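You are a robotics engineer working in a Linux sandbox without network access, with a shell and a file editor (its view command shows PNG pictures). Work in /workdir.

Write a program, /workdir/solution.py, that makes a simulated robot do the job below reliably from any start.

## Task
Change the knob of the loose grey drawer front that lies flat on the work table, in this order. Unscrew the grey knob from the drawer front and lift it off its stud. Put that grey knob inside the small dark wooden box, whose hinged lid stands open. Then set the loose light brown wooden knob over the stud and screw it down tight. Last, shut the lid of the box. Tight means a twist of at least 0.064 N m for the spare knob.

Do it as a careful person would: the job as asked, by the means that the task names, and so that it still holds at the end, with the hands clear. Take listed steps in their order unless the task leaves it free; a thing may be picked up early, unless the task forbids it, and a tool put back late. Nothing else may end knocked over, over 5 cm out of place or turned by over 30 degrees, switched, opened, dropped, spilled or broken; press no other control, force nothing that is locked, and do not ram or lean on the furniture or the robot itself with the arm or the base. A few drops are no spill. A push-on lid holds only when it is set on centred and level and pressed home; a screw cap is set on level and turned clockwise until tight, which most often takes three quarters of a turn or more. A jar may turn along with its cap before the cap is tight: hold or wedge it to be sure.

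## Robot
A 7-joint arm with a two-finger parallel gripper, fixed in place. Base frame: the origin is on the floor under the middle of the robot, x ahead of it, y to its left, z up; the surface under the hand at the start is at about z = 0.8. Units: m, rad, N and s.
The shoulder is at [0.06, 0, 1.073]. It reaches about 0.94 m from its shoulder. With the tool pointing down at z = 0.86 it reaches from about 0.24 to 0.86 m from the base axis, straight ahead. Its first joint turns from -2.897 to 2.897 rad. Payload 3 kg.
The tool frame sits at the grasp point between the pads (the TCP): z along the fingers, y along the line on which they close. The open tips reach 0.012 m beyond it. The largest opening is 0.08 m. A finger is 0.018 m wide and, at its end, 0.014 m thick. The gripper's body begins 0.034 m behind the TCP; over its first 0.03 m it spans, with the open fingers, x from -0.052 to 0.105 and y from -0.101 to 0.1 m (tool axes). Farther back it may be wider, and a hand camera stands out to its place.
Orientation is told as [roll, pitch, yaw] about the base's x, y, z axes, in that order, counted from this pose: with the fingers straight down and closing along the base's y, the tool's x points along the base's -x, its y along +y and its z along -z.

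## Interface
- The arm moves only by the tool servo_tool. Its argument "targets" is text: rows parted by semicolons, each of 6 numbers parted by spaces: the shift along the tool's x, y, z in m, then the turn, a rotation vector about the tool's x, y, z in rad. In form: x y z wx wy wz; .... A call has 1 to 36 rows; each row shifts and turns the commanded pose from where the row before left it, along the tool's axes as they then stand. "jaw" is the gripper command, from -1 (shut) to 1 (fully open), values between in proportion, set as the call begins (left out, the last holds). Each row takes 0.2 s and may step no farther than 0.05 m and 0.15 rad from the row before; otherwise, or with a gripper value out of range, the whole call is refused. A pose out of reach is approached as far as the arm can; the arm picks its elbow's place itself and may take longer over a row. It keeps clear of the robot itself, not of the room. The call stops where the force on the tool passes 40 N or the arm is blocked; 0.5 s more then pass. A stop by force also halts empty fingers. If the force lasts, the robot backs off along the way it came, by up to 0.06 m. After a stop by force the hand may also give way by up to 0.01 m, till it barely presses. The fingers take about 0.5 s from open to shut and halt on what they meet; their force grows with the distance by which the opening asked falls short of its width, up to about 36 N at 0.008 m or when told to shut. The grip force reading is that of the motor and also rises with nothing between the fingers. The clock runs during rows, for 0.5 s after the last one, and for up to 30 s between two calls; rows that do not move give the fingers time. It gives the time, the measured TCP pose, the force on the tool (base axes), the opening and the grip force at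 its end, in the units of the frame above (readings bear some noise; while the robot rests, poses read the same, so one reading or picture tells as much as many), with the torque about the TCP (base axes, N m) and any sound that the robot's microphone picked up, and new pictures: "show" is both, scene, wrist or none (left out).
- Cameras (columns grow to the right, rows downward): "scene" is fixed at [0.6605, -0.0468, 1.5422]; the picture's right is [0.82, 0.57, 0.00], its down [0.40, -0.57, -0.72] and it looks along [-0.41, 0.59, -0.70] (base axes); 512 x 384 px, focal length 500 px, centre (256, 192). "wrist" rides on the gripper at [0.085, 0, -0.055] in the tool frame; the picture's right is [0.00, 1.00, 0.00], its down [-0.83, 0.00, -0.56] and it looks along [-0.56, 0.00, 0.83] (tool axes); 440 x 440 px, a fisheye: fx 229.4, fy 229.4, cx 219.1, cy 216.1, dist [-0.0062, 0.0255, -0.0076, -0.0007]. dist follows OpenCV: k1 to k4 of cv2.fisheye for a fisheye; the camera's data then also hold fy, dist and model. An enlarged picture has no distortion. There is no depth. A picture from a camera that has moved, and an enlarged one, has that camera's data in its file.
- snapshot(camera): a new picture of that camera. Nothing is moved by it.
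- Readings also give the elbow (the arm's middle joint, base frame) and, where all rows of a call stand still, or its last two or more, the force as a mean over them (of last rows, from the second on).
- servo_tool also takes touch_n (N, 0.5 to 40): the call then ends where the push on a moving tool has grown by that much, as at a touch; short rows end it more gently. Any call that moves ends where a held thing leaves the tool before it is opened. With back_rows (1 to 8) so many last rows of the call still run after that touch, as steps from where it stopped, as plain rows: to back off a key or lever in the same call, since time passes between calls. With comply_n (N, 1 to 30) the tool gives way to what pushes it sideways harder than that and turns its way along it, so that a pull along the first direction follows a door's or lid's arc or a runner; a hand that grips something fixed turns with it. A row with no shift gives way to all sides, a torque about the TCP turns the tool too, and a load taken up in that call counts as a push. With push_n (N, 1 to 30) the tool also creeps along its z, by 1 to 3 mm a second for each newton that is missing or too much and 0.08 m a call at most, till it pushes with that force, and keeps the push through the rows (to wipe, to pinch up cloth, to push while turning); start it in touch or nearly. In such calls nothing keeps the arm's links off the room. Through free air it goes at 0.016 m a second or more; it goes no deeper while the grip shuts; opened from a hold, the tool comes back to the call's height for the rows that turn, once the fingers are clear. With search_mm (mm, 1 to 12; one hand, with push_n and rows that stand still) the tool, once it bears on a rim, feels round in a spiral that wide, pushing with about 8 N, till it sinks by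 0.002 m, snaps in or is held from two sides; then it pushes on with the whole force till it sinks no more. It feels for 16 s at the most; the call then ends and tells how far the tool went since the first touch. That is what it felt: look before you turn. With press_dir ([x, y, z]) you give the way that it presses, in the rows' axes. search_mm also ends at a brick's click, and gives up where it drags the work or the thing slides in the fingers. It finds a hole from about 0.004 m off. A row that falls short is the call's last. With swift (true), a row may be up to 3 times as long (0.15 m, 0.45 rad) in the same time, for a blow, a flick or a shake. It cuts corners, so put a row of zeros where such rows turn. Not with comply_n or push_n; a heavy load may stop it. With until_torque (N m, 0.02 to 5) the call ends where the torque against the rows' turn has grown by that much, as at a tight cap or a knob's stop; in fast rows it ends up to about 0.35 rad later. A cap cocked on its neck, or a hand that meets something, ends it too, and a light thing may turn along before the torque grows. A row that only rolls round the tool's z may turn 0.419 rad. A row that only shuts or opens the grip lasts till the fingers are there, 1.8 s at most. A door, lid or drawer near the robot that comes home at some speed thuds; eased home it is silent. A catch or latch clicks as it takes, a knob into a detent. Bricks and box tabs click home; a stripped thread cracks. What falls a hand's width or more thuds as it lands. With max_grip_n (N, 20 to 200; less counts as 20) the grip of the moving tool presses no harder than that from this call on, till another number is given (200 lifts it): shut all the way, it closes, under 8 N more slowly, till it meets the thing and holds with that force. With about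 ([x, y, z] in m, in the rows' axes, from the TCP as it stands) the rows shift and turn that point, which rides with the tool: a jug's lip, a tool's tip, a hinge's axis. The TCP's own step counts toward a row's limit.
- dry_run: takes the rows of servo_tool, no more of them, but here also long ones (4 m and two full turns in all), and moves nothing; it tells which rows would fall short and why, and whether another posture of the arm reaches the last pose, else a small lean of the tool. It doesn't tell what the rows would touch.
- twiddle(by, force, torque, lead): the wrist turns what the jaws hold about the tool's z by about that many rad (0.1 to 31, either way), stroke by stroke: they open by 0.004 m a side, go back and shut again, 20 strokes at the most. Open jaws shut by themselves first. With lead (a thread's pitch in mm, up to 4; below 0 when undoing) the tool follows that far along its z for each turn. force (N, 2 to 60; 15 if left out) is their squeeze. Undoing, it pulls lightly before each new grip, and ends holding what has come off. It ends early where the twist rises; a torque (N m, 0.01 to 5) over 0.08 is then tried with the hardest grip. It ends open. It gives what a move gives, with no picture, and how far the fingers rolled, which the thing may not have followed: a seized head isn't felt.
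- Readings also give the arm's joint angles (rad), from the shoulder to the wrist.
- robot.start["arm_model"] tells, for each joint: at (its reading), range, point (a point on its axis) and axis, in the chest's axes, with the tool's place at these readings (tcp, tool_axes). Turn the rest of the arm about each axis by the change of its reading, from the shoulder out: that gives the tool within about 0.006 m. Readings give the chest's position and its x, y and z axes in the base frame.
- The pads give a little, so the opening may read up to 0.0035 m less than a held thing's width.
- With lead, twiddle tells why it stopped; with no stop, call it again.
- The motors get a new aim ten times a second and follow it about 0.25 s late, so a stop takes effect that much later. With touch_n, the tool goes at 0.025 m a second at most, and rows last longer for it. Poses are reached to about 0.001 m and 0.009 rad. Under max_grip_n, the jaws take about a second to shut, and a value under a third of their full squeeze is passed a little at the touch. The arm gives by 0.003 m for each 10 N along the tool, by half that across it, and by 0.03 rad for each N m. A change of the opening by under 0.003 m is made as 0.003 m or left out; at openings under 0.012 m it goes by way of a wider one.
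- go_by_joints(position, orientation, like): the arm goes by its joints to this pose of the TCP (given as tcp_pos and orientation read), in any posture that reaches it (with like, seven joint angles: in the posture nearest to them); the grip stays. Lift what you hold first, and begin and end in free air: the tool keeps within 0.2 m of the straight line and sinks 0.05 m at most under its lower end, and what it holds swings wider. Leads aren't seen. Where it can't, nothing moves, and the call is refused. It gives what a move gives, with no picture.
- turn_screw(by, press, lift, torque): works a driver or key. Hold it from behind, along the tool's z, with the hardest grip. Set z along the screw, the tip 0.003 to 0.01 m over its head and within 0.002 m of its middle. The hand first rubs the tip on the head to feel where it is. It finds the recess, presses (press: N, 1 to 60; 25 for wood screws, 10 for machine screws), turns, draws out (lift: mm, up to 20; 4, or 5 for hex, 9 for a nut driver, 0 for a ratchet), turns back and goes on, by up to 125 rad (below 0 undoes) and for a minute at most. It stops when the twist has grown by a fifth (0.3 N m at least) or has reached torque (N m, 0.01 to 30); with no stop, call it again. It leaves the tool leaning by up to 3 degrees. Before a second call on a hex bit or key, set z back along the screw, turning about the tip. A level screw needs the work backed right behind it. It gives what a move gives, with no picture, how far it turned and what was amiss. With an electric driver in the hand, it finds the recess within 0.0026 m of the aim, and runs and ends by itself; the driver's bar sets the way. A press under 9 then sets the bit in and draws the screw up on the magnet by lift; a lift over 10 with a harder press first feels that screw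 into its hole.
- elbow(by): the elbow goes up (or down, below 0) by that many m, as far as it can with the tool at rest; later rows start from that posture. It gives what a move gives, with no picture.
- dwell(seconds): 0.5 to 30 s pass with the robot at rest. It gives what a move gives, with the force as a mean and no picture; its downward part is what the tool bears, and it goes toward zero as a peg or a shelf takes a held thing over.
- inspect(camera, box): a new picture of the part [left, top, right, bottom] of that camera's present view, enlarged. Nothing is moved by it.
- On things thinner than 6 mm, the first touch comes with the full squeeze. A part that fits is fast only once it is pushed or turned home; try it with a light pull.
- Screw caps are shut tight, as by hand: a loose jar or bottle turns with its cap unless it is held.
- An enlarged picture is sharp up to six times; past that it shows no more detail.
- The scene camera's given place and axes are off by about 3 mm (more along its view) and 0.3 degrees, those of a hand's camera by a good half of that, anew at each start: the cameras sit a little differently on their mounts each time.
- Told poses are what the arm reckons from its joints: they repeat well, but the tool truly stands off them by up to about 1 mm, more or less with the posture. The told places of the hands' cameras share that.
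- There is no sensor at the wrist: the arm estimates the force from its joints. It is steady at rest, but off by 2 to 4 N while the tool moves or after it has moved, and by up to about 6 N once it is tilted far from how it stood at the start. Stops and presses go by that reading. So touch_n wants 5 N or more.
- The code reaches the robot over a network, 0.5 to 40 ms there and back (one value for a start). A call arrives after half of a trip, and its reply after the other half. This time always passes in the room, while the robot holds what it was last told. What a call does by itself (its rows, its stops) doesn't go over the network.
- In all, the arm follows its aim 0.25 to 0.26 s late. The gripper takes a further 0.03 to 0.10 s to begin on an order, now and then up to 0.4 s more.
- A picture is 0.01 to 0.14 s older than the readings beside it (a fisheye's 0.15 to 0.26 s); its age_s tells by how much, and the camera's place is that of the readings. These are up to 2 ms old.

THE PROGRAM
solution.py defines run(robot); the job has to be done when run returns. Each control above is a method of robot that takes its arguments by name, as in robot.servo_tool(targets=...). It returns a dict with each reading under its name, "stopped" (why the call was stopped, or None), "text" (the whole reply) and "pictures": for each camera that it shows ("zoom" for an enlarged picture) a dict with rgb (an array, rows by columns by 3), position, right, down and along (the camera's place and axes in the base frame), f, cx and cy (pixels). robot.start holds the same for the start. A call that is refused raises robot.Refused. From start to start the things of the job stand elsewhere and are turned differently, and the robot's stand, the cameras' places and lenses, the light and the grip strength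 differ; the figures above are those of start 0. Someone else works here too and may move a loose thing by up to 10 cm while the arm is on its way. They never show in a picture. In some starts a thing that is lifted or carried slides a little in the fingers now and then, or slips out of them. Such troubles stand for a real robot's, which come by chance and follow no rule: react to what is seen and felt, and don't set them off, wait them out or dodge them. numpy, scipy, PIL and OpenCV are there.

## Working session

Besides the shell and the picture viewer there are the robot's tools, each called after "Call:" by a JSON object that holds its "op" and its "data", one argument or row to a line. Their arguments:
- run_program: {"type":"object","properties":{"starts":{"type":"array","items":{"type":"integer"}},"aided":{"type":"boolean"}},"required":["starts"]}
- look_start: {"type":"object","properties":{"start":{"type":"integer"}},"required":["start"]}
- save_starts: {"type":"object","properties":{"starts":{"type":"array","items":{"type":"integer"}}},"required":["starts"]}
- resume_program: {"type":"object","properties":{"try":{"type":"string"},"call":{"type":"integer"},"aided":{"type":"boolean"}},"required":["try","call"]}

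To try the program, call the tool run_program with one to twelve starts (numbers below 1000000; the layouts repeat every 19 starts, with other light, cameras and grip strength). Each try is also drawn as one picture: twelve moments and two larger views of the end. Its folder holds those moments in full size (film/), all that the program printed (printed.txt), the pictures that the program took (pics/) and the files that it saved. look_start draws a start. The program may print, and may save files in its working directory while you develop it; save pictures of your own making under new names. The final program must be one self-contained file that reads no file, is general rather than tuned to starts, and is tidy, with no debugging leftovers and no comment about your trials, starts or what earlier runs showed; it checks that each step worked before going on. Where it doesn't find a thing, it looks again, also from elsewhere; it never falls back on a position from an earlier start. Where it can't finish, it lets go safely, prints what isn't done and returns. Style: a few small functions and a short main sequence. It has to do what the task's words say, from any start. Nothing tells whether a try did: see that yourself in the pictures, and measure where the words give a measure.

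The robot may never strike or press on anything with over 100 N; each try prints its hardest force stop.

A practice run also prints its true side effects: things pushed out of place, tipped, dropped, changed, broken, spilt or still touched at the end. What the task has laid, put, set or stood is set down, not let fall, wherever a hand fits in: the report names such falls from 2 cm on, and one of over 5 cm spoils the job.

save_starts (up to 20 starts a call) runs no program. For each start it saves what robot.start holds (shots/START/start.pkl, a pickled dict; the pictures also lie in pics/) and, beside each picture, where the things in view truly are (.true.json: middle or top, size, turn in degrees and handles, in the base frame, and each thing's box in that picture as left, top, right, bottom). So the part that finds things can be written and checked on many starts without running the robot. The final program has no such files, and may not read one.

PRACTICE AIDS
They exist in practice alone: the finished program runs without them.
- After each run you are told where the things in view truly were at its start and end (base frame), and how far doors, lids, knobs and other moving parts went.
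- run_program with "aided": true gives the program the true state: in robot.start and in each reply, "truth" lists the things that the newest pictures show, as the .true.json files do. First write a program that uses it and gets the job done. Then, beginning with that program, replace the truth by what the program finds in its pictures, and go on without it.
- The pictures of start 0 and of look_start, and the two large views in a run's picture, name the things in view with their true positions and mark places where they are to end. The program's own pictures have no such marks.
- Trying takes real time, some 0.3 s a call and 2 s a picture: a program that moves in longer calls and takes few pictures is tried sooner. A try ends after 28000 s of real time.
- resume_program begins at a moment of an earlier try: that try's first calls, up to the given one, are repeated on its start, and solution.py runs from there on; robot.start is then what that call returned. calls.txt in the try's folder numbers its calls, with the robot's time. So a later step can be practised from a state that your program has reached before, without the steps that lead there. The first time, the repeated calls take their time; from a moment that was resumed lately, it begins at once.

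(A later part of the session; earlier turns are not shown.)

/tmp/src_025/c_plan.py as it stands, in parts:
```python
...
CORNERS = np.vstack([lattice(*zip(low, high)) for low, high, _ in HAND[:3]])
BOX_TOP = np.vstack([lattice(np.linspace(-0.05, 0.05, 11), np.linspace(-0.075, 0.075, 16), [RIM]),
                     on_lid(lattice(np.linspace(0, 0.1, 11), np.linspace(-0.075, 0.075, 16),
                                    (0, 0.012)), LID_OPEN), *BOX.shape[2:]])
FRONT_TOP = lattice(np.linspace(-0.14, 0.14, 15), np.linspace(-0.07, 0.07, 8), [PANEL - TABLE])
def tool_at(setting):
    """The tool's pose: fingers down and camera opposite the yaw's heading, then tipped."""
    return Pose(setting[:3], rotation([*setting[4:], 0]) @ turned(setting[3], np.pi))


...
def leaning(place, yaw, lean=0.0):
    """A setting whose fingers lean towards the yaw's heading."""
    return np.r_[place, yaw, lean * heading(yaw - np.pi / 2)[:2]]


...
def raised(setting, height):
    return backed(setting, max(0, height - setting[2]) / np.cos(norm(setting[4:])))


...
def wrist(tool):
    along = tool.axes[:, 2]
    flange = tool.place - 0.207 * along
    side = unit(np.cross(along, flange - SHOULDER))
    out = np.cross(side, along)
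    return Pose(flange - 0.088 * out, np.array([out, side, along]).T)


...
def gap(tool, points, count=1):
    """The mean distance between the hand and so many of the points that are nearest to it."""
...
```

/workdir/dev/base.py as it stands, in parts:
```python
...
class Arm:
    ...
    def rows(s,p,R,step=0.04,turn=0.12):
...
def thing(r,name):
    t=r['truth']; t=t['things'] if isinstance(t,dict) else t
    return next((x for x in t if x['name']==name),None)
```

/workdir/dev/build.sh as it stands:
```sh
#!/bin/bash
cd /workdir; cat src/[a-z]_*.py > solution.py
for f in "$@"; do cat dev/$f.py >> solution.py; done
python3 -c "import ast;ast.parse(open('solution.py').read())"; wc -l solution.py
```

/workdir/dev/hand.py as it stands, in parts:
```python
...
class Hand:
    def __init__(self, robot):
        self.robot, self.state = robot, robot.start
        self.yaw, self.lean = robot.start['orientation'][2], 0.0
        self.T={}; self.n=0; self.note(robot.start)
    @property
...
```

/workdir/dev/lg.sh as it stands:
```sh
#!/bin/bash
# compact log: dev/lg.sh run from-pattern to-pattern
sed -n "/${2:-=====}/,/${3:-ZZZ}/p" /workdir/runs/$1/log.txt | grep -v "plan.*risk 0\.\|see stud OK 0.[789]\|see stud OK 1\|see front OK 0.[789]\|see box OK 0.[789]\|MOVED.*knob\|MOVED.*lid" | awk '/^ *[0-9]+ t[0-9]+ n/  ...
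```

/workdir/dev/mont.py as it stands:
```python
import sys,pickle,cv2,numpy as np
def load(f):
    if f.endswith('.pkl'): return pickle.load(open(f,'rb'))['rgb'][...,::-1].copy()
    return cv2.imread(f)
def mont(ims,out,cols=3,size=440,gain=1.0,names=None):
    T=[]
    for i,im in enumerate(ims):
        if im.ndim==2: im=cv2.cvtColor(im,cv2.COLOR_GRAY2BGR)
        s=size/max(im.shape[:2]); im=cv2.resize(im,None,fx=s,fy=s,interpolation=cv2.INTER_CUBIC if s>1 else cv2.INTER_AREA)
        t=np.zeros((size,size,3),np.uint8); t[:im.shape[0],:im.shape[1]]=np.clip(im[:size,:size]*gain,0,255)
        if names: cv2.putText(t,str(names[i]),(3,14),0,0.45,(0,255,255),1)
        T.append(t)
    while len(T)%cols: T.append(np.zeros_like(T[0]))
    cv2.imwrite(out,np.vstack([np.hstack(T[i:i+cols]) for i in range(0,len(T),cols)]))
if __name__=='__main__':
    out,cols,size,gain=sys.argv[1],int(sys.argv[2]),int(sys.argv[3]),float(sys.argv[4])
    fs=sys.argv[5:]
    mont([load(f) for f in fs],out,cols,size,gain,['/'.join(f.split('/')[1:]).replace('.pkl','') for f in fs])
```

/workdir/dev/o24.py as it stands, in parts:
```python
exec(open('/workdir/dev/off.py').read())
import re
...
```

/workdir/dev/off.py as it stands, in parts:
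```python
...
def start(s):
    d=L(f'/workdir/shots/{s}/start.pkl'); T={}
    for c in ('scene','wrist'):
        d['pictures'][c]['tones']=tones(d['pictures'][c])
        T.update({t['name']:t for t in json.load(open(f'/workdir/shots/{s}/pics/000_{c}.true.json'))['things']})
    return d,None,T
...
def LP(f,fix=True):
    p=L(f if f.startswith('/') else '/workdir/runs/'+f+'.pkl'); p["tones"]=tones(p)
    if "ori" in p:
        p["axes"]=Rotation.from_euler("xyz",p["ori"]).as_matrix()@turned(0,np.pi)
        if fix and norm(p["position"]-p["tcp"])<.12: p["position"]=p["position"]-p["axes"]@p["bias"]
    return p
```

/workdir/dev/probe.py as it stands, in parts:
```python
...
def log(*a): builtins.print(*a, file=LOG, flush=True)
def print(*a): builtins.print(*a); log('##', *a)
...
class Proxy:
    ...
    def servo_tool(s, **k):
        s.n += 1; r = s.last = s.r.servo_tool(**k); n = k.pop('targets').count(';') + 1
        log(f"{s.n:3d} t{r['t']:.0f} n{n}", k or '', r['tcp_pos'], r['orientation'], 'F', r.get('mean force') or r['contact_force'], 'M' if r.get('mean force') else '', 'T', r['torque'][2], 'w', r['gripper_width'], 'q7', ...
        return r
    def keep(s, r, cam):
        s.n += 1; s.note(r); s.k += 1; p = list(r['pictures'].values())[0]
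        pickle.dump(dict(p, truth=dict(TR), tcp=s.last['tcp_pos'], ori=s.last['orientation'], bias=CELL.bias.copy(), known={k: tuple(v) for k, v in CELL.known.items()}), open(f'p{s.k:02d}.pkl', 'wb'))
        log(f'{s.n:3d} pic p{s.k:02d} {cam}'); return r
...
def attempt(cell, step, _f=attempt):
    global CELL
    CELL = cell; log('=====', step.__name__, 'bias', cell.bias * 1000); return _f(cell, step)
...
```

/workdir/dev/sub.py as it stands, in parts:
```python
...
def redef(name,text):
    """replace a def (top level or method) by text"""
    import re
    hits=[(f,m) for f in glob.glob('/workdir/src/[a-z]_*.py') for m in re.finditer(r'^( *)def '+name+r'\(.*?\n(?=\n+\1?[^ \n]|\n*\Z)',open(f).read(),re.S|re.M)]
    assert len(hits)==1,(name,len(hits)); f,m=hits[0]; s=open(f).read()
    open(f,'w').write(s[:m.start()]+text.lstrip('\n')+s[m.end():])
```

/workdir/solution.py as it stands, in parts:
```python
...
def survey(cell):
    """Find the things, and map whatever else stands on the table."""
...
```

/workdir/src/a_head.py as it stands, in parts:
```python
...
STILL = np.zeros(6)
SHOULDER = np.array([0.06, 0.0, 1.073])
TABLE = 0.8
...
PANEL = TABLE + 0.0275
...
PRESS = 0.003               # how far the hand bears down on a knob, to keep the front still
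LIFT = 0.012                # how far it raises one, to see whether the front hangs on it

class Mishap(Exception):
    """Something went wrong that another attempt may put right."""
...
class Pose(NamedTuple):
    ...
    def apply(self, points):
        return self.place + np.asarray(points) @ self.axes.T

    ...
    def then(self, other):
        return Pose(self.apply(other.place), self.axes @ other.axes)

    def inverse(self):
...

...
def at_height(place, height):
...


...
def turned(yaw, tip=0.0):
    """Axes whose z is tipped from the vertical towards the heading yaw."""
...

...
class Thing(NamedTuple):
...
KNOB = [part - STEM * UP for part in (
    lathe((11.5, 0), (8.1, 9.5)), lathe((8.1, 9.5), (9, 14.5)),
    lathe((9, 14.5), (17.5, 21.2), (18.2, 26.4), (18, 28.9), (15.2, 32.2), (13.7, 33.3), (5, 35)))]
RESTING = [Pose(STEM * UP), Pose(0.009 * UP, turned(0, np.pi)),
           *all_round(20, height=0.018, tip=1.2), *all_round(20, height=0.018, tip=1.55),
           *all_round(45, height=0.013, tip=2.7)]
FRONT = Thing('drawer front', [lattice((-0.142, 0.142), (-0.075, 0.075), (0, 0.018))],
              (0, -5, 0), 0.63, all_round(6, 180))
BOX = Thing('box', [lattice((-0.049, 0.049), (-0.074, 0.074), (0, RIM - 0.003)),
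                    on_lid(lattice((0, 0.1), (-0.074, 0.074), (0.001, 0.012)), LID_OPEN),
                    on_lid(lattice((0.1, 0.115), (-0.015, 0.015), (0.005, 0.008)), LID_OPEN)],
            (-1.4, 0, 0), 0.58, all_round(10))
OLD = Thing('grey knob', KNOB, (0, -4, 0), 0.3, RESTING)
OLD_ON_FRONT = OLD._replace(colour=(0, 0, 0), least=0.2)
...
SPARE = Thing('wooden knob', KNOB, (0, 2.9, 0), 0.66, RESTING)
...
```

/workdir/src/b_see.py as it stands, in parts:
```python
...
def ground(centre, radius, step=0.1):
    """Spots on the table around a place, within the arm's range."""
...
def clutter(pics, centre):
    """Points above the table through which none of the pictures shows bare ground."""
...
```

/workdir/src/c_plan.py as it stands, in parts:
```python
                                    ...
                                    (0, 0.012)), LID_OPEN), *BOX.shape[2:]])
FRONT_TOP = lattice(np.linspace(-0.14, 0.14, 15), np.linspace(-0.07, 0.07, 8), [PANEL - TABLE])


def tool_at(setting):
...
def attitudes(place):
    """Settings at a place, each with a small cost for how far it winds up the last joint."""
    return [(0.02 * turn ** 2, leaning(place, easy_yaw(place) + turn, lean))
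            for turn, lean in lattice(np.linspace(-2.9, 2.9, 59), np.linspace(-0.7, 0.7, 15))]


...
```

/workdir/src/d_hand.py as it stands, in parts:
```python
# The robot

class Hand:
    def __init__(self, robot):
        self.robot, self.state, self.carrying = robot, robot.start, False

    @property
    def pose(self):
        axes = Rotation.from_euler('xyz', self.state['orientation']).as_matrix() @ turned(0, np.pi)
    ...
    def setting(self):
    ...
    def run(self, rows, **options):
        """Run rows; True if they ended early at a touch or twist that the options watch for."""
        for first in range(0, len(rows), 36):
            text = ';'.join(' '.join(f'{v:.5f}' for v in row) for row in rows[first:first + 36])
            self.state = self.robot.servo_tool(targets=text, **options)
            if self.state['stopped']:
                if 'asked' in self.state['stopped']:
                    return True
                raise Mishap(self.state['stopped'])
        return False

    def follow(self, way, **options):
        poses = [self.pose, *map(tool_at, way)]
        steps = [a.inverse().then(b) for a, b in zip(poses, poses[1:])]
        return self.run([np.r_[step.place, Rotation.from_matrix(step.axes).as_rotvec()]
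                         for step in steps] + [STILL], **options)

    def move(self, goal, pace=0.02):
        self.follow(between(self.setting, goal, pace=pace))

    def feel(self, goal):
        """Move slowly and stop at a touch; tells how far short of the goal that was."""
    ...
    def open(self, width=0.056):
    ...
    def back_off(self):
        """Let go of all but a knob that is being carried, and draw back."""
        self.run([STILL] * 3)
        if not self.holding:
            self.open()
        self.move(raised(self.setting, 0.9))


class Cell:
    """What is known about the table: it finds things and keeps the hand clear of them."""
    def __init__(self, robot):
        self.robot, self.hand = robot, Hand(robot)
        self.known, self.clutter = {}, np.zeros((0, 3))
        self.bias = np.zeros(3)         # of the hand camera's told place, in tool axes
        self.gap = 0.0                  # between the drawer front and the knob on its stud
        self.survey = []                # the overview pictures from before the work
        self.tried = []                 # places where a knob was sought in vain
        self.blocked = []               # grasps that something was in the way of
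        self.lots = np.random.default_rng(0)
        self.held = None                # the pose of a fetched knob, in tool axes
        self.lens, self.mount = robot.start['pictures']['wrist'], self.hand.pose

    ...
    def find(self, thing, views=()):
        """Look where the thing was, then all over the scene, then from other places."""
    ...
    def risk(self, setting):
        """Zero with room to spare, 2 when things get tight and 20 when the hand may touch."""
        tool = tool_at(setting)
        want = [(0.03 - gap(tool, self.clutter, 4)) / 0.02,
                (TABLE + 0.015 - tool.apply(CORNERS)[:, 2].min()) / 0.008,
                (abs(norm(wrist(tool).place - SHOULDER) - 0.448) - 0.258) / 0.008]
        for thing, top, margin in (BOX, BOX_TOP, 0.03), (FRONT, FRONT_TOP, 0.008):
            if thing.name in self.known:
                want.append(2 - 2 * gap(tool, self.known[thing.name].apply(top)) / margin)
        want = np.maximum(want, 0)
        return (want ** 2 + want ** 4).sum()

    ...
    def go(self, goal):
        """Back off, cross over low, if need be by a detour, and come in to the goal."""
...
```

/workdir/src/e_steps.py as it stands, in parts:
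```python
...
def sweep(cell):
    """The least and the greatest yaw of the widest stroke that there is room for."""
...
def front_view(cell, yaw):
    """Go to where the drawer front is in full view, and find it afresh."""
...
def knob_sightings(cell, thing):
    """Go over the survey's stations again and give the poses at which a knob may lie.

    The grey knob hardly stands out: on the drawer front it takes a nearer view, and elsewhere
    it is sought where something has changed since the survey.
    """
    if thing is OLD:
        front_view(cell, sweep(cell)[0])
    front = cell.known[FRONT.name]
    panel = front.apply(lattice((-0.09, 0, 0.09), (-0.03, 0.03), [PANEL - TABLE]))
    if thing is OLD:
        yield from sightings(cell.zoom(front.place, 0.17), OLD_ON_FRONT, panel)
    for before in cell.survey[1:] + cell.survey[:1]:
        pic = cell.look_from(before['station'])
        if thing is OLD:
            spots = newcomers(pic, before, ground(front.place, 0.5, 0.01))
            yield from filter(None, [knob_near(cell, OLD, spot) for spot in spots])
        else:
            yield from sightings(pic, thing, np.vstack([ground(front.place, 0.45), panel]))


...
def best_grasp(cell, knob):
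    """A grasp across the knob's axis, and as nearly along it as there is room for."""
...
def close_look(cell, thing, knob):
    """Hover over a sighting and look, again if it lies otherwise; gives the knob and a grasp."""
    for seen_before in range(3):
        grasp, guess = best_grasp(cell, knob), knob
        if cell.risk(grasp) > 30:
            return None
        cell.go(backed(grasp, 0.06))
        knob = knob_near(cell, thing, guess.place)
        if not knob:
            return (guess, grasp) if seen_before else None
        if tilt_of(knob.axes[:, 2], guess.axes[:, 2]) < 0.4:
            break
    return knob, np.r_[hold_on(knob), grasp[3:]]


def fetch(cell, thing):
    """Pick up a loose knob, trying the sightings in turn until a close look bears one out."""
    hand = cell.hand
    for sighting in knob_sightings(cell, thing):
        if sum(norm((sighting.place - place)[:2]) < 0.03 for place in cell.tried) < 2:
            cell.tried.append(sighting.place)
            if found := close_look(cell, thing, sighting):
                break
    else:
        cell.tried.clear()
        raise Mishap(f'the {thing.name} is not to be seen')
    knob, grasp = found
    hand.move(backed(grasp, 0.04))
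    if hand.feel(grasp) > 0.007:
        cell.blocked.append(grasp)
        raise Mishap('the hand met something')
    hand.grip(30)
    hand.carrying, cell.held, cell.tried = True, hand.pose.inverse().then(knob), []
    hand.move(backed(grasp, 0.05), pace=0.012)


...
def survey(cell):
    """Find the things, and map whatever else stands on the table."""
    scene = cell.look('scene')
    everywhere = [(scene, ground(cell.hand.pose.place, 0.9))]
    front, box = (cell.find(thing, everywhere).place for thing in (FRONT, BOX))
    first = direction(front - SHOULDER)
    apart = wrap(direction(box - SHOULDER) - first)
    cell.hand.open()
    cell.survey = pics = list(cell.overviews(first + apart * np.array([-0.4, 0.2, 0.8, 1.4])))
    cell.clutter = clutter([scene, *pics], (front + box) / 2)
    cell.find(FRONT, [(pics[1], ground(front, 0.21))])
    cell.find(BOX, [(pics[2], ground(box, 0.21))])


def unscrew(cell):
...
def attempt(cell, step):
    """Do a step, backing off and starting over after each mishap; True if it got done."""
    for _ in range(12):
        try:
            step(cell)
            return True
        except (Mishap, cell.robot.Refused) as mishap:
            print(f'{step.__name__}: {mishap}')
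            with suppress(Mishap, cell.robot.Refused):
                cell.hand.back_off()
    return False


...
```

View /tmp/a.png

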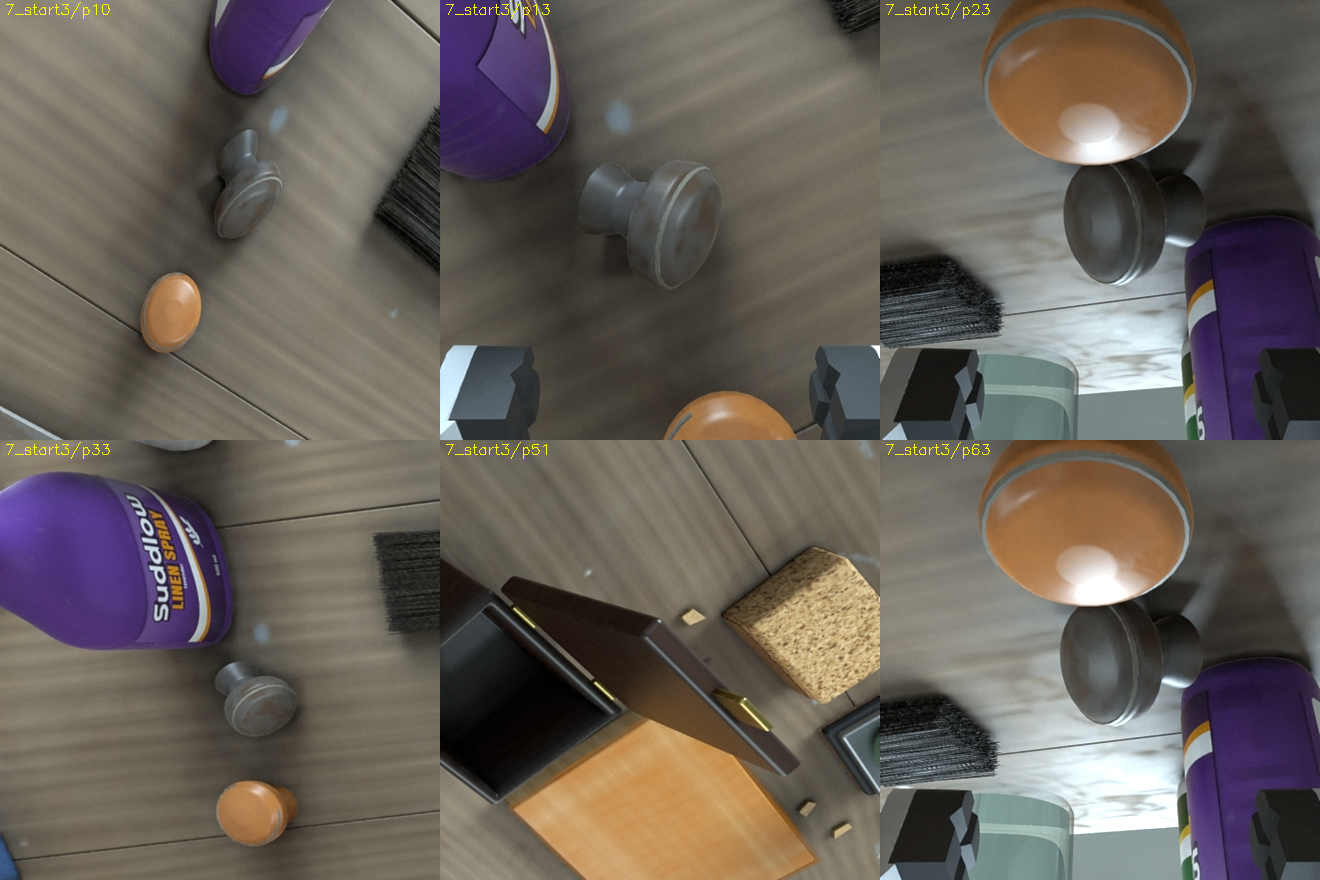

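```bash
cd /workdir; sed -n 955,1010p runs/027_start3/log.txt | cut -c1-150; python3 -c "
import pickle;d=pickle.load(open('shots/0/start.pkl','rb'));print([j['range'] for j in d['arm_model']['joints']] if 'joints' in d['arm_model'] else d['arm_model'])"; grep -h "see old OK" runs/018_start20/log.txt runs/021_start18/log.txt runs/024*/log.txt runs/021_start11/log.txt runs/019_start14/log.txt runs/018_start26/log.txt | cut -c12-70 | head -50
```

```text
551 pic p291 wrist
552 pic p292 zoom
   see old NONE 0.07/0.00 err -82.4 105.8 5.7 tilt 155/67
553 pic p293 zoom
   see old OK 0.36/0.00 err -166.5 105.5 -0.1 tilt 69/67
554 pic p294 zoom
   see old NONE 0.20/0.00 err -114.5 178.9 2.8 tilt 89/67
   plan 2 risk 14.55 top 0.865 to [0.34 0.79 0.86 5.01 0.67 0.2 ] 2.1s
   plan 39 risk 1.00 top 1.253 to [0.34 0.79 0.86 5.01 0.67 0.2 ] 11.3s
555 t1325 n36  [0.3886, 0.5827, 1.0654] [-0.005, 0.698, -1.276] F [-0.4, -1.1, 2.2]  T -0.13 w 0.0557 q7 -3.501  
556 t1326 n4  [0.3899, 0.5822, 1.0644] [-0.004, 0.698, -1.276] F [-0.2, -0.9, 2.3]  T -0.11 w 0.0557 q7 -3.503  
557 t1327 n17  [0.3899, 0.5822, 1.0644] [-0.004, 0.698, -1.276] F [-0.2, -0.9, 2.4]  T -0.11 w 0.0557 q7 -3.503  
558 pic p295 zoom
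   see old OK 0.32/0.00 err -162.8 105.0 5.7 tilt 155/67
   plan 2 risk 19.17 top 0.864 to [0.34 0.8  0.86 5.01 0.67 0.21] 2.0s
   plan 38 risk 2.78 top 1.064 to [0.34 0.8  0.86 5.01 0.67 0.21] 20.6s
559 t1351 n36  [0.3899, 0.5822, 1.0644] [-0.004, 0.698, -1.276] F [0.1, 0.0, 2.0]  T -0.04 w 0.0557 q7 -3.519  
560 t1352 n3  [0.3908, 0.5823, 1.0634] [0.007, 0.695, -1.278] F [-0.7, -0.1, 1.6]  T 0.03 w 0.0557 q7 -3.489  
561 t1353 n18  [0.3908, 0.5823, 1.0633] [0.005, 0.694, -1.279] F [-0.7, -0.1, 1.5]  T 0.03 w 0.0557 q7 -3.489  
562 pic p296 zoom
   see old OK 0.32/0.00 err -162.6 105.4 5.7 tilt 155/67
563 t1354 n19  [0.3908, 0.5823, 1.0633] [0.005, 0.694, -1.279] F [-0.6, -0.1, 1.7]  T 0.02 w 0.0557 q7 -3.489  
564 t1355 n36 {'touch_n': 7} [0.3908, 0.5823, 1.0633] [0.005, 0.694, -1.277] F [-0.5, -0.1, 1.6]  T 0.03 w 0.0557 q7 -3.489  
565 t1355 n36 {'touch_n': 7} [0.3912, 0.5821, 1.0624] [0.007, 0.695, -1.277] F [-1.1, -0.5, 1.9]  T 0.02 w 0.0557 q7 -3.491  
566 t1356 n21 {'touch_n': 7} [0.3917, 0.5819, 1.0623] [0.005, 0.695, -1.279] F [-1.1, -0.5, 2.1]  T 0.01 w 0.0557 q7 -3.491  
## stow: the hand met something
567 t1357 n3  [0.3917, 0.5819, 1.0623] [0.005, 0.695, -1.277] F [-1.02, -0.47, 2.15] M T 0.02 w 0.0557 q7 -3.491  
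568 t1358 n1 {'jaw': 0.3999999999999999} [0.3917, 0.5819, 1.0623] [0.005, 0.695, -1.277] F [-1.0, -0.48, 2.12] M T 0.03 w 0.0557 q7 -3.491  
569 t1359 n2  [0.3917, 0.5819, 1.0623] [0.005, 0.695, -1.279] F [-0.98, -0.47, 2.14] M T 0.03 w 0.0557 q7 -3.491  
   plan 35 risk 0.00 top 1.062 to [0.48 0.47 1.05 0.86 0.   0.  ] 0.1s
570 t1365 n36  [0.4635, 0.4935, 1.0518] [0.017, -0.147, 1.7] F [-0.2, 0.7, 0.3]  T -0.11 w 0.0557 q7 -0.293  
571 t1367 n9  [0.4798, 0.4785, 1.0537] [0.024, -0.077, 1.22] F [-0.2, -0.2, -0.3]  T -0.21 w 0.0557 q7 0.201  
572 pic p297 wrist
   see box OK 0.82/0.46 err -1.5 2.8 0.0
573 pic p298 zoom
   see inbox NONE 0.20/0.08 err -70.7 -279.0 7.9 tilt 69/67
   plan 25 risk 0.00 top 0.854 to [ 0.25  0.66  0.85  4.34 -0.    0.  ] 0.1s
   plan 10 risk 0.00 top 1.054 to [0.25 0.66 1.04 0.14 0.   0.  ] 0.0s
574 t1370 n11  [0.4785, 0.4786, 1.0535] [0.025, -0.075, 1.213] F [0.0, -0.2, -1.0]  T -0.1 w 0.0557 q7 0.201  
575 t1371 n17  [0.4776, 0.4793, 1.0536] [0.024, -0.075, 1.204] F [-1.0, 0.1, -0.3]  T -0.13 w 0.0557 q7 0.204  
576 pic p299 wrist
   see front OK 0.73/0.50 err -3.3 2.0 0.0
577 pic p300 zoom
   see old OK 0.21/0.20 err -249.8 47.6 30.3 tilt 89/67
   plan 2 risk 0.29 top 0.896 to [ 0.24  0.74  0.9   4.69  0.6  -0.01] 0.1s
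   plan 40 risk 0.00 top 1.054 to [ 0.24  0.74  0.9   4.69  0.6  -0.01] 0.3s
578 t1377 n36  [0.4776, 0.4794, 1.0536] [0.024, -0.075, 1.204] F [-1.0, -0.2, -0.3]  T -0.12 w 0.0557 q7 0.204  
579 t1378 n5  [0.4073, 0.4599, 1.021] [0.024, -0.075, 1.204] F [1.0, 0.6, 1.8]  T 0.12 w 0.0557 q7 0.339  
580 t1380 n31  [0.3753, 0.5147, 0.9969] [-0.064, -0.173, 1.906] F [1.5, 1.5, 0.3]  T 0.16 w 0.0557 q7 -0.22  
581 pic p301 zoom
   see old OK 0.33/0.00 err -233.5 84.1 -0.1 tilt 69/67
   plan 2 risk 8.81 top 0.874 to [ 0.24  0.79  0.87  4.09  0.32 -0.23] 1.9s
   plan 44 risk 2.96 top 0.997 to [ 0.24  0.79  0.87  4.09  0.32 -0.23] 8.1s
582 t1394 n36  [0.2011, 0.5034, 0.9751] [-0.063, -0.173, 1.903] F [1.8, 1.4, 1.7]  T 0.01 w 0.0557 q7 -0.054  
583 t1396 n9  [0.1708, 0.3723, 0.8718] [-0.063, -0.173, 1.903] F [-0.4, -1.1, 0.6]  T -0.18 w 0.0557 q7 0.122  
584 t1403 n24  [0.2403, 0.7945, 0.8746] [-0.002, 0.402, -2.199] F [1.3, -0.8, 1.2]  T 0.06 w 0.0557 q7 -2.67  
{'at': [1.33448, -0.21485, 0.01833, 2.04273, 0.00384, 1.31301, 1.35211], 'range': [[-2.86234, 2.86234], [-1.72788, 1.72788], [-2.86234, 2.86234], [0.10472, 3.03687], [-2.86234, 2.86234], [-0.57596, 3.12414], [-3.64774, 2.07694]], 'point': [[0.06, 0.0, 0.0], [0.06, 0.0, 0.0], [0.0442, -0.0655, 0.3087], [0.0616, 0.0132, 0.3263], [0.1467, 0.3962, 0.3085], [0.1467, 0.3962, 0.3085], [0.1659, 0.4822, 0.2015]], 'axis': [[0.0, 0.0, 1.0], [-0.9722, 0.2341, 0.0], [-0.0499, -0.2073, 0.977], [-0.9762, 0.2167, -0.0039], [0.2106, 0.9439, -0.2543], [-0.976, 0.2177, -0.0002], [0.0003, 0.0006, -1.0]], 'slides': [False, False, False, False, False, False, False], 'tcp': [0.166, 0.4822, 0.1015], 'tool_axes': [[-1.0, 0.0007, -0.0003], [0.0007, 1.0, 0.0006], [0.0003, 0.0006, -1.0]]}
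OK 0.25/0.00 err -2.0 -1.5 3.4 tilt 69/155
OK 0.24/0.00 err 1.8 0.2 3.4 tilt 69/155
OK 0.23/0.00 err 1.0 -2.1 6.3 tilt 89/155
OK 0.24/0.00 err -2.4 -1.6 3.4 tilt 69/155
OK 0.27/0.00 err -2.2 0.9 3.4 tilt 69/155
OK 0.23/0.00 err 4.3 -1.8 5.4 tilt 69/177
OK 0.25/0.00 err 3.9 -0.9 5.4 tilt 69/177
OK 0.33/0.13 err 123.7 1.4 -19.5 tilt 180/180
OK 0.25/0.23 err -6.7 -4.4 0.0 tilt 180/180
OK 0.25/0.00 err -2.0 -2.8 0.0 tilt 180/180
OK 0.27/0.20 err -2.3 -1.3 -0.0 tilt 180/180
OK 0.28/0.00 err -0.1 -7.2 0.0 tilt 180/180
OK 0.44/0.00 err -0.4 2.7 -0.1 tilt 69/68
OK 0.45/0.00 err 0.4 1.1 -0.1 tilt 69/68
OK 0.40/0.00 err -0.8 2.7 -0.1 tilt 69/68
OK 0.46/0.00 err -0.4 1.5 2.8 tilt 89/68
OK 0.67/0.00 err 0.8 -0.0 0.5 tilt 0/0
OK 0.73/0.00 err -1.1 1.3 0.5 tilt 180/180
OK 0.54/0.00 err 0.6 1.1 -0.1 tilt 69/67
OK 0.60/0.00 err 0.3 0.9 -0.1 tilt 69/67
OK 0.68/0.00 err -0.4 1.1 0.5 tilt 180/180
OK 0.68/0.00 err -1.1 2.6 -0.1 tilt 69/68
OK 0.57/0.00 err -0.8 2.0 -0.1 tilt 69/68
OK 0.60/0.00 err -1.5 1.3 -0.1 tilt 69/68
OK 0.68/0.00 err -0.2 1.8 -0.1 tilt 69/68
OK 0.59/0.00 err -0.7 1.7 -0.1 tilt 69/68
OK 0.72/0.00 err -0.4 1.6 -0.1 tilt 69/68
OK 0.59/0.00 err -1.8 1.7 -0.1 tilt 69/68
OK 0.68/0.00 err -0.2 1.9 -0.1 tilt 69/68
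OK 0.59/0.00 err -0.8 1.7 -0.1 tilt 69/68
OK 0.71/0.00 err -0.7 1.2 -0.1 tilt 69/68
OK 0.58/0.00 err -1.8 1.4 -0.1 tilt 69/68
OK 0.66/0.00 err -1.8 1.6 -0.1 tilt 69/68
```

```bash
cd /workdir; cat > /tmp/ed.py <<'E'
import sys; sys.path.insert(0,'/workdir/dev'); from sub import *
sub("OLD = Thing('grey knob', KNOB, (0, -4, 0), 0.3, RESTING)","OLD = Thing('grey knob', KNOB, (0, -4, 0), 0.36, RESTING)")
sub("np.linspace(-2.9, 2.9, 59)","np.linspace(-2.5, 2.5, 51)")
sub('''        self.robot, self.state, self.carrying = robot, robot.start, False
''','''        self.robot, self.state = robot, robot.start
        self.carrying, self.stuck = False, False
''')
redef('follow','''    def follow(self, way, **options):
        """Pass through settings, or as far as a touch that the options watch for."""
        for first in range(0, len(way), 35):
            poses = [self.pose, *map(tool_at, way[first:first + 35])]
            if self.run([*map(row, poses, poses[1:]), STILL], **options):
                return
            if norm(row(self.pose, poses[-1]) / np.repeat([0.02, 0.15], 3)) > 1:
                self.stuck = True
                raise Mishap('the arm fell short')
''')
sub('''        for first in range(0, len(rows), 36):
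            text = ';'.join(' '.join(f'{v:.5f}' for v in row) for row in rows[first:first + 36])
            self.state = self.robot.servo_tool(targets=text, **options)
            if self.state['stopped']:
                if 'asked' in self.state['stopped']:
                    return True
                raise Mishap(self.state['stopped'])
        return False
''','''        text = ';'.join(' '.join(f'{value:.5f}' for value in values) for values in rows)
        self.state = self.robot.servo_tool(targets=text, **options)
        stopped = self.state['stopped']
        if stopped and 'asked' not in stopped:
            raise Mishap(stopped)
        return bool(stopped)
''')
sub('''# The robot

''','''# The robot

def row(start, goal):
    step = start.inverse().then(goal)
    return np.r_[step.place, Rotation.from_matrix(step.axes).as_rotvec()]


''')
sub('''        self.move(raised(self.setting, 0.9))
''','''        with suppress(Mishap):
            self.move(raised(self.setting, 0.9))
        if self.stuck:
            self.unwind()

    def unwind(self):
        """Rise as far as the arm will go, and return by the joints to the first posture."""
        with suppress(Mishap):
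            self.move(np.r_[at_height(self.pose.place, 1.15), self.setting[3:]])
        home, self.stuck = self.robot.start, False
        self.state = self.robot.go_by_joints(
            position=home['tcp_pos'], orientation=home['orientation'], like=home['joint angles'])
''')
sub('''        for thing, top, margin in (BOX, BOX_TOP, 0.03), (FRONT, FRONT_TOP, 0.008):
''','''        for thing, top, margin in OBSTACLES:
''')
sub('''np.linspace(-0.07, 0.07, 8), [PANEL - TABLE])
''','''np.linspace(-0.07, 0.07, 8), [PANEL - TABLE])
OBSTACLES = [(BOX, BOX_TOP, 0.03), (FRONT, FRONT_TOP, 0.008), (SPARE, KNOB[2][::3], 0.01)]
''')
sub('''    cell.find(BOX, [(pics[2], ground(box, 0.21))])
''','''    cell.find(BOX, [(pics[2], ground(box, 0.21))])
    cell.find(SPARE, [(pic, ground(front, 0.45)) for pic in pics[1:]])
''')
sub('''    if thing is OLD:
        front_view(cell, sweep(cell)[0])
''','''    if thing is OLD:
        front_view(cell, sweep(cell)[0])
    elif thing.name in cell.known:
        yield cell.known.pop(thing.name)
''')
sub('''        if cell.risk(grasp) > 30:''','''        if cell.risk(grasp) > 20:''')
sub('''        if not knob:
            return (guess, grasp) if seen_before else None
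''','''        if not knob:
            cell.blocked.append(grasp)
            return (guess, grasp) if seen_before else None
''')
sub('''    hand.carrying, cell.held, cell.tried = True, hand.pose.inverse().then(knob), []
''','''    hand.carrying, cell.held = True, hand.pose.inverse().then(knob)
    cell.tried, cell.blocked = [], []
''')
sub("# grasps that something was in the way of","# grasps at which something was in the way or hid the knob")
sub("    for _ in range(12):\n        try:","    for _ in range(ATTEMPTS):\n        try:")
sub("LIFT = 0.012 ","ATTEMPTS = 12\nLIFT = 0.012 ")
s=open('/workdir/src/a_head.py').read()
l=[x for x in s.split('\n') if x.startswith('LIFT')][0]
s=s.replace("ATTEMPTS = 12\n"+l, l+"\nATTEMPTS = 12               # at each step of the job")
open('/workdir/src/a_head.py','w').write(s)
s=open('/workdir/dev/probe.py').read()
s=s.replace("    def keep(s","    def go_by_joints(s, **k):\n        s.n += 1; r = s.last = s.r.go_by_joints(**k); log('   JOINTS', r['text']); return r\n    def keep(s")
s+="ATTEMPTS = 6\n"
open('/workdir/dev/probe.py','w').write(s)
E
python3 /tmp/ed.py; grep -h "risk [12][0-9]\.\|risk [5-9]\." runs/02[15]_*/log.txt | grep "plan 2 " | grep -v "0.34\|0.33" | sort | uniq | head -20
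cat > dev/quick.py <<'E'


def run(robot):
    cell = Cell(Proxy(robot)); attempt(cell, survey)
    k = Pose(np.array([0.493, 0.733, 0.818]), turned(np.radians(-100), 1.2))
    for i in range(3):
        g = best_grasp(cell, k); log(g, cell.risk(g)); cell.blocked.append(g)
    try: cell.go(leaning(np.array([0.34, 0.6, 1.05]), 5.2, 0.7))
    except Mishap as m: print(m); log(cell.hand.state['text']); cell.hand.back_off()
    front_view(cell, sweep(cell)[0])
E
dev/build.sh probe quick
```

```text
   plan 2 risk 15.72 top 0.873 to [ 0.32  0.4   0.87  3.92  0.49 -0.5 ] 2.1s
   plan 2 risk 16.12 top 0.873 to [ 0.32  0.4   0.87  3.92  0.49 -0.5 ] 2.1s
   plan 2 risk 19.33 top 0.865 to [ 0.31  0.41  0.86  3.84  0.45 -0.53] 1.1s
   plan 2 risk 24.85 top 0.873 to [ 0.45  0.29  0.87  4.12  0.58 -0.39] 2.3s
   plan 2 risk 25.87 top 0.865 to [ 0.31  0.45  0.86  2.55 -0.39 -0.58] 1.5s
   plan 2 risk 26.35 top 0.876 to [ 0.27  0.63  0.88  0.79  0.21 -0.21] 1.1s
   plan 2 risk 28.24 top 0.864 to [ 0.47  0.29  0.86  4.09  0.57 -0.41] 1.5s
   plan 2 risk 28.97 top 0.865 to [ 0.47  0.29  0.86  4.19  0.61 -0.35] 1.8s
   plan 2 risk 29.92 top 0.872 to [ 0.47  0.75  0.87  0.92  0.4  -0.3 ] 1.5s
   plan 2 risk 29.97 top 0.865 to [ 0.47  0.29  0.86  4.19  0.61 -0.35] 1.5s
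   plan 2 risk 9.23 top 0.874 to [ 0.46  0.74  0.87  0.92  0.32 -0.24] 1.6s
1199 solution.py
```

Call:
{"op": "run_program", "data": {
  "starts": [3],
  "aided": true
}}

```text
start 3: the program ran to its end; ended at 96 s after 33 calls; force stops 0; side effects: none; picture: runs/028_start3/film.png
truly, at the start (base frame, m): spare drawer front middle [0.251, 0.654, 0.82], turned 135.0 degrees; wooden knob middle [0.251, 0.654, 0.845], turned 135.0 degrees; keepsake box middle [0.437, 0.417, 0.837], turned -41.0 degrees; keepsake box lid middle [0.48, 0.467, 0.925], turned to 100.0 degrees (shut 0.0, open 100.0)
truly, at the end (base frame, m): spare drawer front middle [0.251, 0.654, 0.82], turned 135.0 degrees; wooden knob middle [0.251, 0.654, 0.845], turned 135.0 degrees; keepsake box middle [0.437, 0.417, 0.837], turned -41.0 degrees; keepsake box lid middle [0.48, 0.467, 0.925], turned to 100.0 degrees (shut 0.0, open 100.0); linen spray bottle trigger middle [0.495, 0.777, 0.98], turned to -0.0 degrees (shut 0.0, open 20.0); spare knob middle [0.439, 0.693, 0.817], turned 45.0 degrees; cleaning sponge middle [0.29, 0.841, 0.816]; desk fan vanes middle [0.406, 0.964, 1.065], turned to 0.0 degrees (shut 0.0, open 180.0); linen spray bottle middle [0.516, 0.799, 0.912], turned 45.0 degrees; desk fan speed dial middle [0.385, 0.944, 0.847], turned to 0.0 degrees (shut 0.0, open 120.0); surface cleaner bottle trigger middle [0.589, 0.844, 1.025], turned to -0.0 degrees (shut 0.0, open 20.0); desk fan middle [0.435, 0.993, 0.999], turned -45.0 degrees; linen dresser mat middle [0.039, 0.975, 0.813], its own corners [[0.044, 0.739, 0.815], [0.257, 0.945, 0.813], [0.037, 1.188, 0.815], [-0.176, 0.982, 0.813]], 100% lying open; pressing mat middle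 [0.039, 0.972, 0.806], turned 45.0 degrees; surface cleaner bottle middle [0.615, 0.87, 0.935], turned 45.0 degrees
truly, parts that move: keepsake box lid turns from 0 (shut) to 100 (open) degrees: 100 at the start, 100 to 100 on the way, 100 at the end; linen spray bottle trigger turns from 0 (shut) to 20 (open) degrees: -0 at the start, -0 to -0 on the way, -0 at the end; desk fan vanes turns from 0 (shut) to 180 (open) degrees: 0 at the start, 0 to 0 on the way, 0 at the end; surface cleaner bottle trigger turns from 0 (shut) to 20 (open) degrees: -0 at the start, -0 to -0 on the way, -0 at the end; sander switch slides from 0 (shut) to 14 (open) mm: 0 at the start, 0 to 0 on the way, 0 at the end; desk fan speed dial turns from 0 (shut) to 120 (open) degrees: 0 at the start, 0 to 0 on the way, 0 at the end
```

```bash
cd /workdir; tail -32 runs/028_start3/log.txt | cut -c1-260
```

```text
 18 pic p06 wrist
   plan 7 risk 0.00 top 1.250 to [ 0.51  0.62  1.25  4.08  0.32 -0.24] 0.0s
 19 t47 n8  [0.5141, 0.6214, 1.2497] [0.005, 0.398, -2.197] F [0.3, -0.3, 0.3]  T -0.06 w 0.056 q7 -3.166  
 20 t48 n3  [0.5143, 0.6211, 1.2492] [0.0, 0.405, -2.199] F [0.5, 0.3, 0.6]  T -0.07 w 0.056 q7 -3.166  
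 21 pic p07 wrist
   plan 11 risk 0.00 top 1.250 to [ 0.33  0.72  1.25  4.35  0.37 -0.14] 0.0s
 22 t51 n12  [0.3339, 0.7203, 1.2506] [-0.002, 0.396, -1.934] F [-1.1, 0.5, 0.5]  T -0.21 w 0.056 q7 -3.142  
 23 t52 n3  [0.3338, 0.7204, 1.2509] [-0.002, 0.396, -1.936] F [-1.1, 0.6, 0.8]  T -0.19 w 0.056 q7 -3.14  
 24 pic p08 wrist
   plan 11 risk 0.00 top 1.251 to [ 0.13  0.77  1.25  4.62  0.4  -0.04] 0.0s
 25 t56 n12  [0.1327, 0.7666, 1.2494] [0.006, 0.405, -1.667] F [-0.7, -0.1, 0.1]  T -0.12 w 0.056 q7 -3.1  
 26 t57 n3  [0.1327, 0.7666, 1.2501] [-0.004, 0.405, -1.663] F [-0.6, -0.6, -0.1]  T -0.14 w 0.056 q7 -3.11  
 27 pic p09 wrist
   see front OK 0.83/0.46 err 0.4 3.4 0.0
   see box OK 0.73/0.47 err -1.6 1.9 0.0
   see spare OK 0.83/0.57 err 0.5 3.1 0.5 tilt 0/0
   plan 2 risk 20.00 top 0.876 to [ 0.48  0.72  0.88  3.69  0.16 -0.26] 1.6s
[ 0.49  0.73  0.82  3.69  0.16 -0.26] 20.001006179297786
   plan 2 risk 20.00 top 0.876 to [ 0.48  0.72  0.88  3.69  0.16 -0.26] 1.7s
[ 0.49  0.73  0.82  3.69  0.16 -0.26] 20.001006179297786
   plan 2 risk 20.00 top 0.876 to [ 0.48  0.72  0.88  3.69  0.16 -0.26] 1.6s
[ 0.49  0.73  0.82  3.69  0.16 -0.26] 20.001006179297786
   plan 11 risk 0.00 top 1.250 to [ 0.34  0.6   1.05  5.2  -0.62 -0.33] 0.1s
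 28 t83 n12  [0.3307, 0.6056, 1.0592] [0.03, -0.655, -1.119] F [0.6, 1.1, 0.3]  T -0.14 w 0.056 q7 -3.641  
 29 t84 n3  [0.3317, 0.6042, 1.0582] [0.026, -0.66, -1.116] F [2.4, -1.0, 1.3]  T -0.36 w 0.056 q7 -3.643  
   plan 25 risk 0.00 top 0.854 to [ 0.25  0.66  0.85  4.24 -0.    0.  ] 0.1s
   plan 43 risk 0.00 top 1.058 to [0.25 0.66 1.04 0.04 0.   0.  ] 0.2s
 30 t92 n36  [0.2668, 0.6477, 1.043] [-0.114, 0.065, 1.009] F [-0.2, -1.4, 1.8]  T -0.1 w 0.056 q7 0.808  
 31 t94 n9  [0.2508, 0.6574, 1.0403] [0.003, -0.001, 0.037] F [-0.9, -1.0, 1.9]  T -0.25 w 0.056 q7 1.826  
 32 t96 n3  [0.2518, 0.6572, 1.0404] [0.004, 0.0, 0.038] F [-1.0, -1.1, 1.6]  T -0.28 w 0.056 q7 1.822  
 33 pic p10 wrist
   see front OK 0.90/0.52 err -0.9 3.1 0.0
```

```bash
cd /workdir; cat > dev/o34.py <<'E'
from off import *
class R: start=start(3)[0]
cell=Cell(R); P=[LP(f'028_start3/p{k:02d}') for k in range(1,11)]
cell.known={k:Pose(*v) for k,v in P[9]['known'].items()}
cell.clutter=clutter(P[:9],(cell.known[FRONT.name].place+cell.known[BOX.name].place)/2)
print(cell.known[SPARE.name].place)
c=cell.clutter[norm((cell.clutter-(.49,.73,0))[:,:2],axis=1)<.1]; print(len(c),c.min(0),c.max(0))
for yaw in (-100,-128+180,-12,-102,78):
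  k = Pose(np.array([0.493, 0.733, 0.818]), turned(np.radians(yaw), 1.2)); cell.blocked=[]
  for i in range(2):
    g=best_grasp(cell,k); t=tool_at(g); cell.blocked.append(g)
    print(yaw,g,'%.2f'%cell.risk(g),np.array([gap(t,cell.clutter,4),t.apply(CORNERS)[:,2].min(),norm(wrist(t).place-SHOULDER),*[gap(t,cell.known[th.name].apply(top)) for th,top,m in OBSTACLES]])*1000)
E
python3 dev/o34.py
```

```text
[0.44 0.7  0.83]
347 [0.46 0.77 0.84] [0.55 0.83 1.04]
-100 [ 0.49  0.73  0.82  3.69  0.16 -0.26] 18.71 [  1.02 838.03 717.15  19.35  89.39   3.03]
-100 [ 0.49  0.73  0.82  3.69  0.16 -0.26] 18.71 [  1.02 838.03 717.15  19.35  89.39   3.03]
52 [ 0.49  0.73  0.82  3.69  0.16 -0.26] 18.71 [  1.02 838.03 717.15  19.35  89.39   3.03]
52 [ 0.49  0.73  0.82  3.69  0.16 -0.26] 18.71 [  1.02 838.03 717.15  19.35  89.39   3.03]
-12 [ 0.49  0.73  0.82  3.69  0.16 -0.26] 18.71 [  1.02 838.03 717.15  19.35  89.39   3.03]
-12 [ 0.49  0.73  0.82  3.69  0.16 -0.26] 18.71 [  1.02 838.03 717.15  19.35  89.39   3.03]
-102 [ 0.49  0.73  0.82  3.69  0.16 -0.26] 18.71 [  1.02 838.03 717.15  19.35  89.39   3.03]
-102 [ 0.49  0.73  0.82  3.69  0.16 -0.26] 18.71 [  1.02 838.03 717.15  19.35  89.39   3.03]
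78 [ 0.49  0.73  0.82  3.69  0.16 -0.26] 18.71 [  1.02 838.03 717.15  19.35  89.39   3.03]
78 [ 0.49  0.73  0.82  3.69  0.16 -0.26] 18.71 [  1.02 838.03 717.15  19.35  89.39   3.03]
```

```bash
cd /workdir; python3 - <<'E'
import sys; sys.path.insert(0,'/workdir/dev'); from sub import *
sub("cell.risk(grasp) > 20","cell.risk(grasp) > 30")
sub("KNOB[2][::3], 0.01)","KNOB[2][::3], 0.005)")
E
dev/build.sh probe resume; cat >> solution.py <<'E'
def pre(cell):
    cell.find(SPARE, [(pic, ground(cell.known[FRONT.name].place, 0.45)) for pic in cell.survey[1:]]); cell.hand.unwind()
RUN, LAST, STEPS, ATTEMPTS = '025_start3', 25, ['pre', 'stow'], 2
E
```

```text
1202 solution.py
```

Call:
{"op": "resume_program", "data": {
  "try": "025_start3",
  "call": 207,
  "aided": true
}}

```text
start 3: the program ran to its end; ended at 506 s after 49 calls; force stops 0; side effects: none; picture: runs/029_start3/film.png
truly, at the start (base frame, m): spare drawer front middle [0.251, 0.654, 0.82], turned 135.0 degrees; wooden knob middle [0.251, 0.654, 0.845], turned 135.0 degrees; keepsake box middle [0.437, 0.417, 0.837], turned -41.0 degrees; keepsake box lid middle [0.48, 0.467, 0.925], turned to 100.0 degrees (shut 0.0, open 100.0)
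truly, at the end (base frame, m): spare drawer front middle [0.248, 0.657, 0.82], turned 136.0 degrees; wooden knob middle [0.424, 0.405, 0.823], turned -173.0 degrees; keepsake box middle [0.437, 0.417, 0.837], turned -41.0 degrees; keepsake box lid middle [0.48, 0.467, 0.925], turned to 100.0 degrees (shut 0.0, open 100.0); wood chip middle [0.518, 0.303, 0.802], turned 62.0 degrees; linen spray bottle trigger middle [0.495, 0.777, 0.98], turned to -0.0 degrees (shut 0.0, open 20.0); sanding block middle [0.693, 0.424, 0.815], turned 140.0 degrees; spare knob middle [0.439, 0.693, 0.817], turned 45.0 degrees; paint brush middle [0.661, 0.633, 0.808], turned 133.0 degrees; linen spray bottle middle [0.516, 0.799, 0.912], turned 45.0 degrees; pine offcut middle [0.661, 0.237, 0.809], turned 135.0 degrees; surface cleaner bottle trigger middle [0.589, 0.844, 1.025], turned to -0.0 degrees (shut 0.0, open 20.0); sander switch middle [0.8, 0.308, 0.879], slid to 0.0 (shut 0.0, open 0.014); lid middle [0.806, 0.665, 0.899], turned -45.0 degrees; rinsing jar middle [0.711, 0.76, 0.867], turned 45.0 degrees; paint jar middle [0.806, 0.665, 0.851], turned -45.0 degrees
truly, parts that move: keepsake box lid turns from 0 (shut) to 100 (open) degrees: 100 at the start, 100 to 100 on the way, 100 at the end; linen spray bottle trigger turns from 0 (shut) to 20 (open) degrees: -0 at the start, -0 to -0 on the way, -0 at the end; surface cleaner bottle trigger turns from 0 (shut) to 20 (open) degrees: -0 at the start, -0 to -0 on the way, -0 at the end; sander switch slides from 0 (shut) to 14 (open) mm: 0 at the start, 0 to 0 on the way, 0 at the end; desk fan vanes turns from 0 (shut) to 180 (open) degrees: 0 at the start, 0 to 0 on the way, 0 at the end; desk fan speed dial turns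 from 0 (shut) to 120 (open) degrees: 0 at the start, 0 to 0 on the way, 0 at the end
```

```bash
cd /workdir; head -12 runs/029_start3/log.txt | cut -c1-300; dev/lg.sh 029_start3 '===== stow' 'ZZZ' 110 | head -50
```

```text
===== pre bias [0. 0. 0.]
   see spare OK 0.83/0.52 err 0.1 1.8 0.5 tilt 0/0
  1 t365 n8  [0.4818, 0.472, 1.1502] [0.0, -0.004, 0.852] F [1.0, -1.2, 1.2]  T 0.07 w 0.0557 q7 -0.009  
   JOINTS t: 366.3
tcp_pos: [0.4813, 0.4724, 1.05]
orientation: [0.0, -0.004, 0.852]
contact_force: [-0.1, 1.0, 0.8]
torque: [-0.07, 0.19, -0.07]
gripper_width: 0.0557
gripper_force: 0.0
joint angles: [0.824, 0.272, 0.019, 1.765, -0.005, 1.103, -0.005]
elbow: [0.17, 0.122, 1.3549]
===== stow bias [0. 0. 0.]
p02 inbox NONE 0.21/0.00 err -40.1 -360.1 13.7 tilt 155/67
p04 old OK 0.30/0.25 err -81.8 -40.4 33.2 tilt 155/67
p05 old NONE 0.32/0.00 err -55.8 -40.2 5.7 tilt 155/67
p06 old NONE 0.16/0.00 err -82.1 -21.3 -0.1 tilt 69/67
p07 old NONE 0.17/0.00 err -340.9 19.8 5.7 tilt 155/67
p08 old NONE 0.18/0.00 err -337.6 8.5 2.8 tilt 89/67
p10 old OK 0.41/0.00 err -0.7 2.1 -0.1 tilt 69/67
p11 old NONE 0.07/0.00 err -257.0 -61.6 33.2 tilt 155/67
p12 old NONE 0.16/0.00 err -39.7 -359.7 2.5 tilt 180/67
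 plan 2 risk 7.89 top 0.876 to [ 0.48 0.72 0.88 3.58 0.13 -0.27]
 plan 38 risk 2.34 top 1.250 to [ 0.48 0.72 0.88 3.58 0.13 -0.27]
p13 old OK 0.64/0.00 err -1.8 0.7 -0.1 tilt 69/67
p14 box OK 0.58/0.58 err -5.7 7.1 0.0
 plan 49 risk 2.16 top 0.985 to [ 0.42 0.4 0.94 0.86 0. -0. ]
p15 box OK 0.67/0.00 err -2.7 2.8 0.0
p17 inbox OK 0.59/0.00 err -2.5 2.7 -0.1 tilt 69/67
```

```bash
cd /workdir; cat > dev/marg.py <<'E'
import re,glob,sys,collections,numpy as np
D=collections.defaultdict(lambda:([],[]))
for f in sorted(sum([glob.glob(f'/workdir/runs/{p}_*/log.txt') for p in sys.argv[1:]],[])):
    last=''
    for l in open(f):
        if ' pic p' in l: last=l.split()[2]+l.split()[3][0]
        m=re.match(r'   see (\w+) (OK|NONE) ([\d.-]+)/([\d.]+)(?: err (\S+) (\S+))?',l)
        if m:
            ok=m[5] is None and m[2]=='OK' or m[5] is not None and np.hypot(float(m[5]),float(m[6]))<9
            D[m[1]+'_'+last[-1]][not ok].append((float(m[3]),f.split('/')[-2].replace('start','')+'/'+last[:-1]))
for k,(a,b) in sorted(D.items()):
    print(k,len(a),'true low:',' '.join(f'{s}({n})' if i<3 else str(s) for i,(s,n) in enumerate(sorted(a)[:7])),'|',len(b),'false high:',' '.join(f'{s}({n})' if i<2 else str(s) for i,(s,n) in enumerate(sorted(b)[::-1][:5])))
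E
python3 dev/marg.py 019 021 024 025 029
```

```text
Traceback (most recent call last):
  File "/workdir/dev/marg.py", line 10, in <module>
    D[m[1]+'_'+last[-1]][not ok].append((float(m[3]),f.split('/')[-2].replace('start','')+'/'+last[:-1]))
               ~~~~^^^^
IndexError: string index out of range
```

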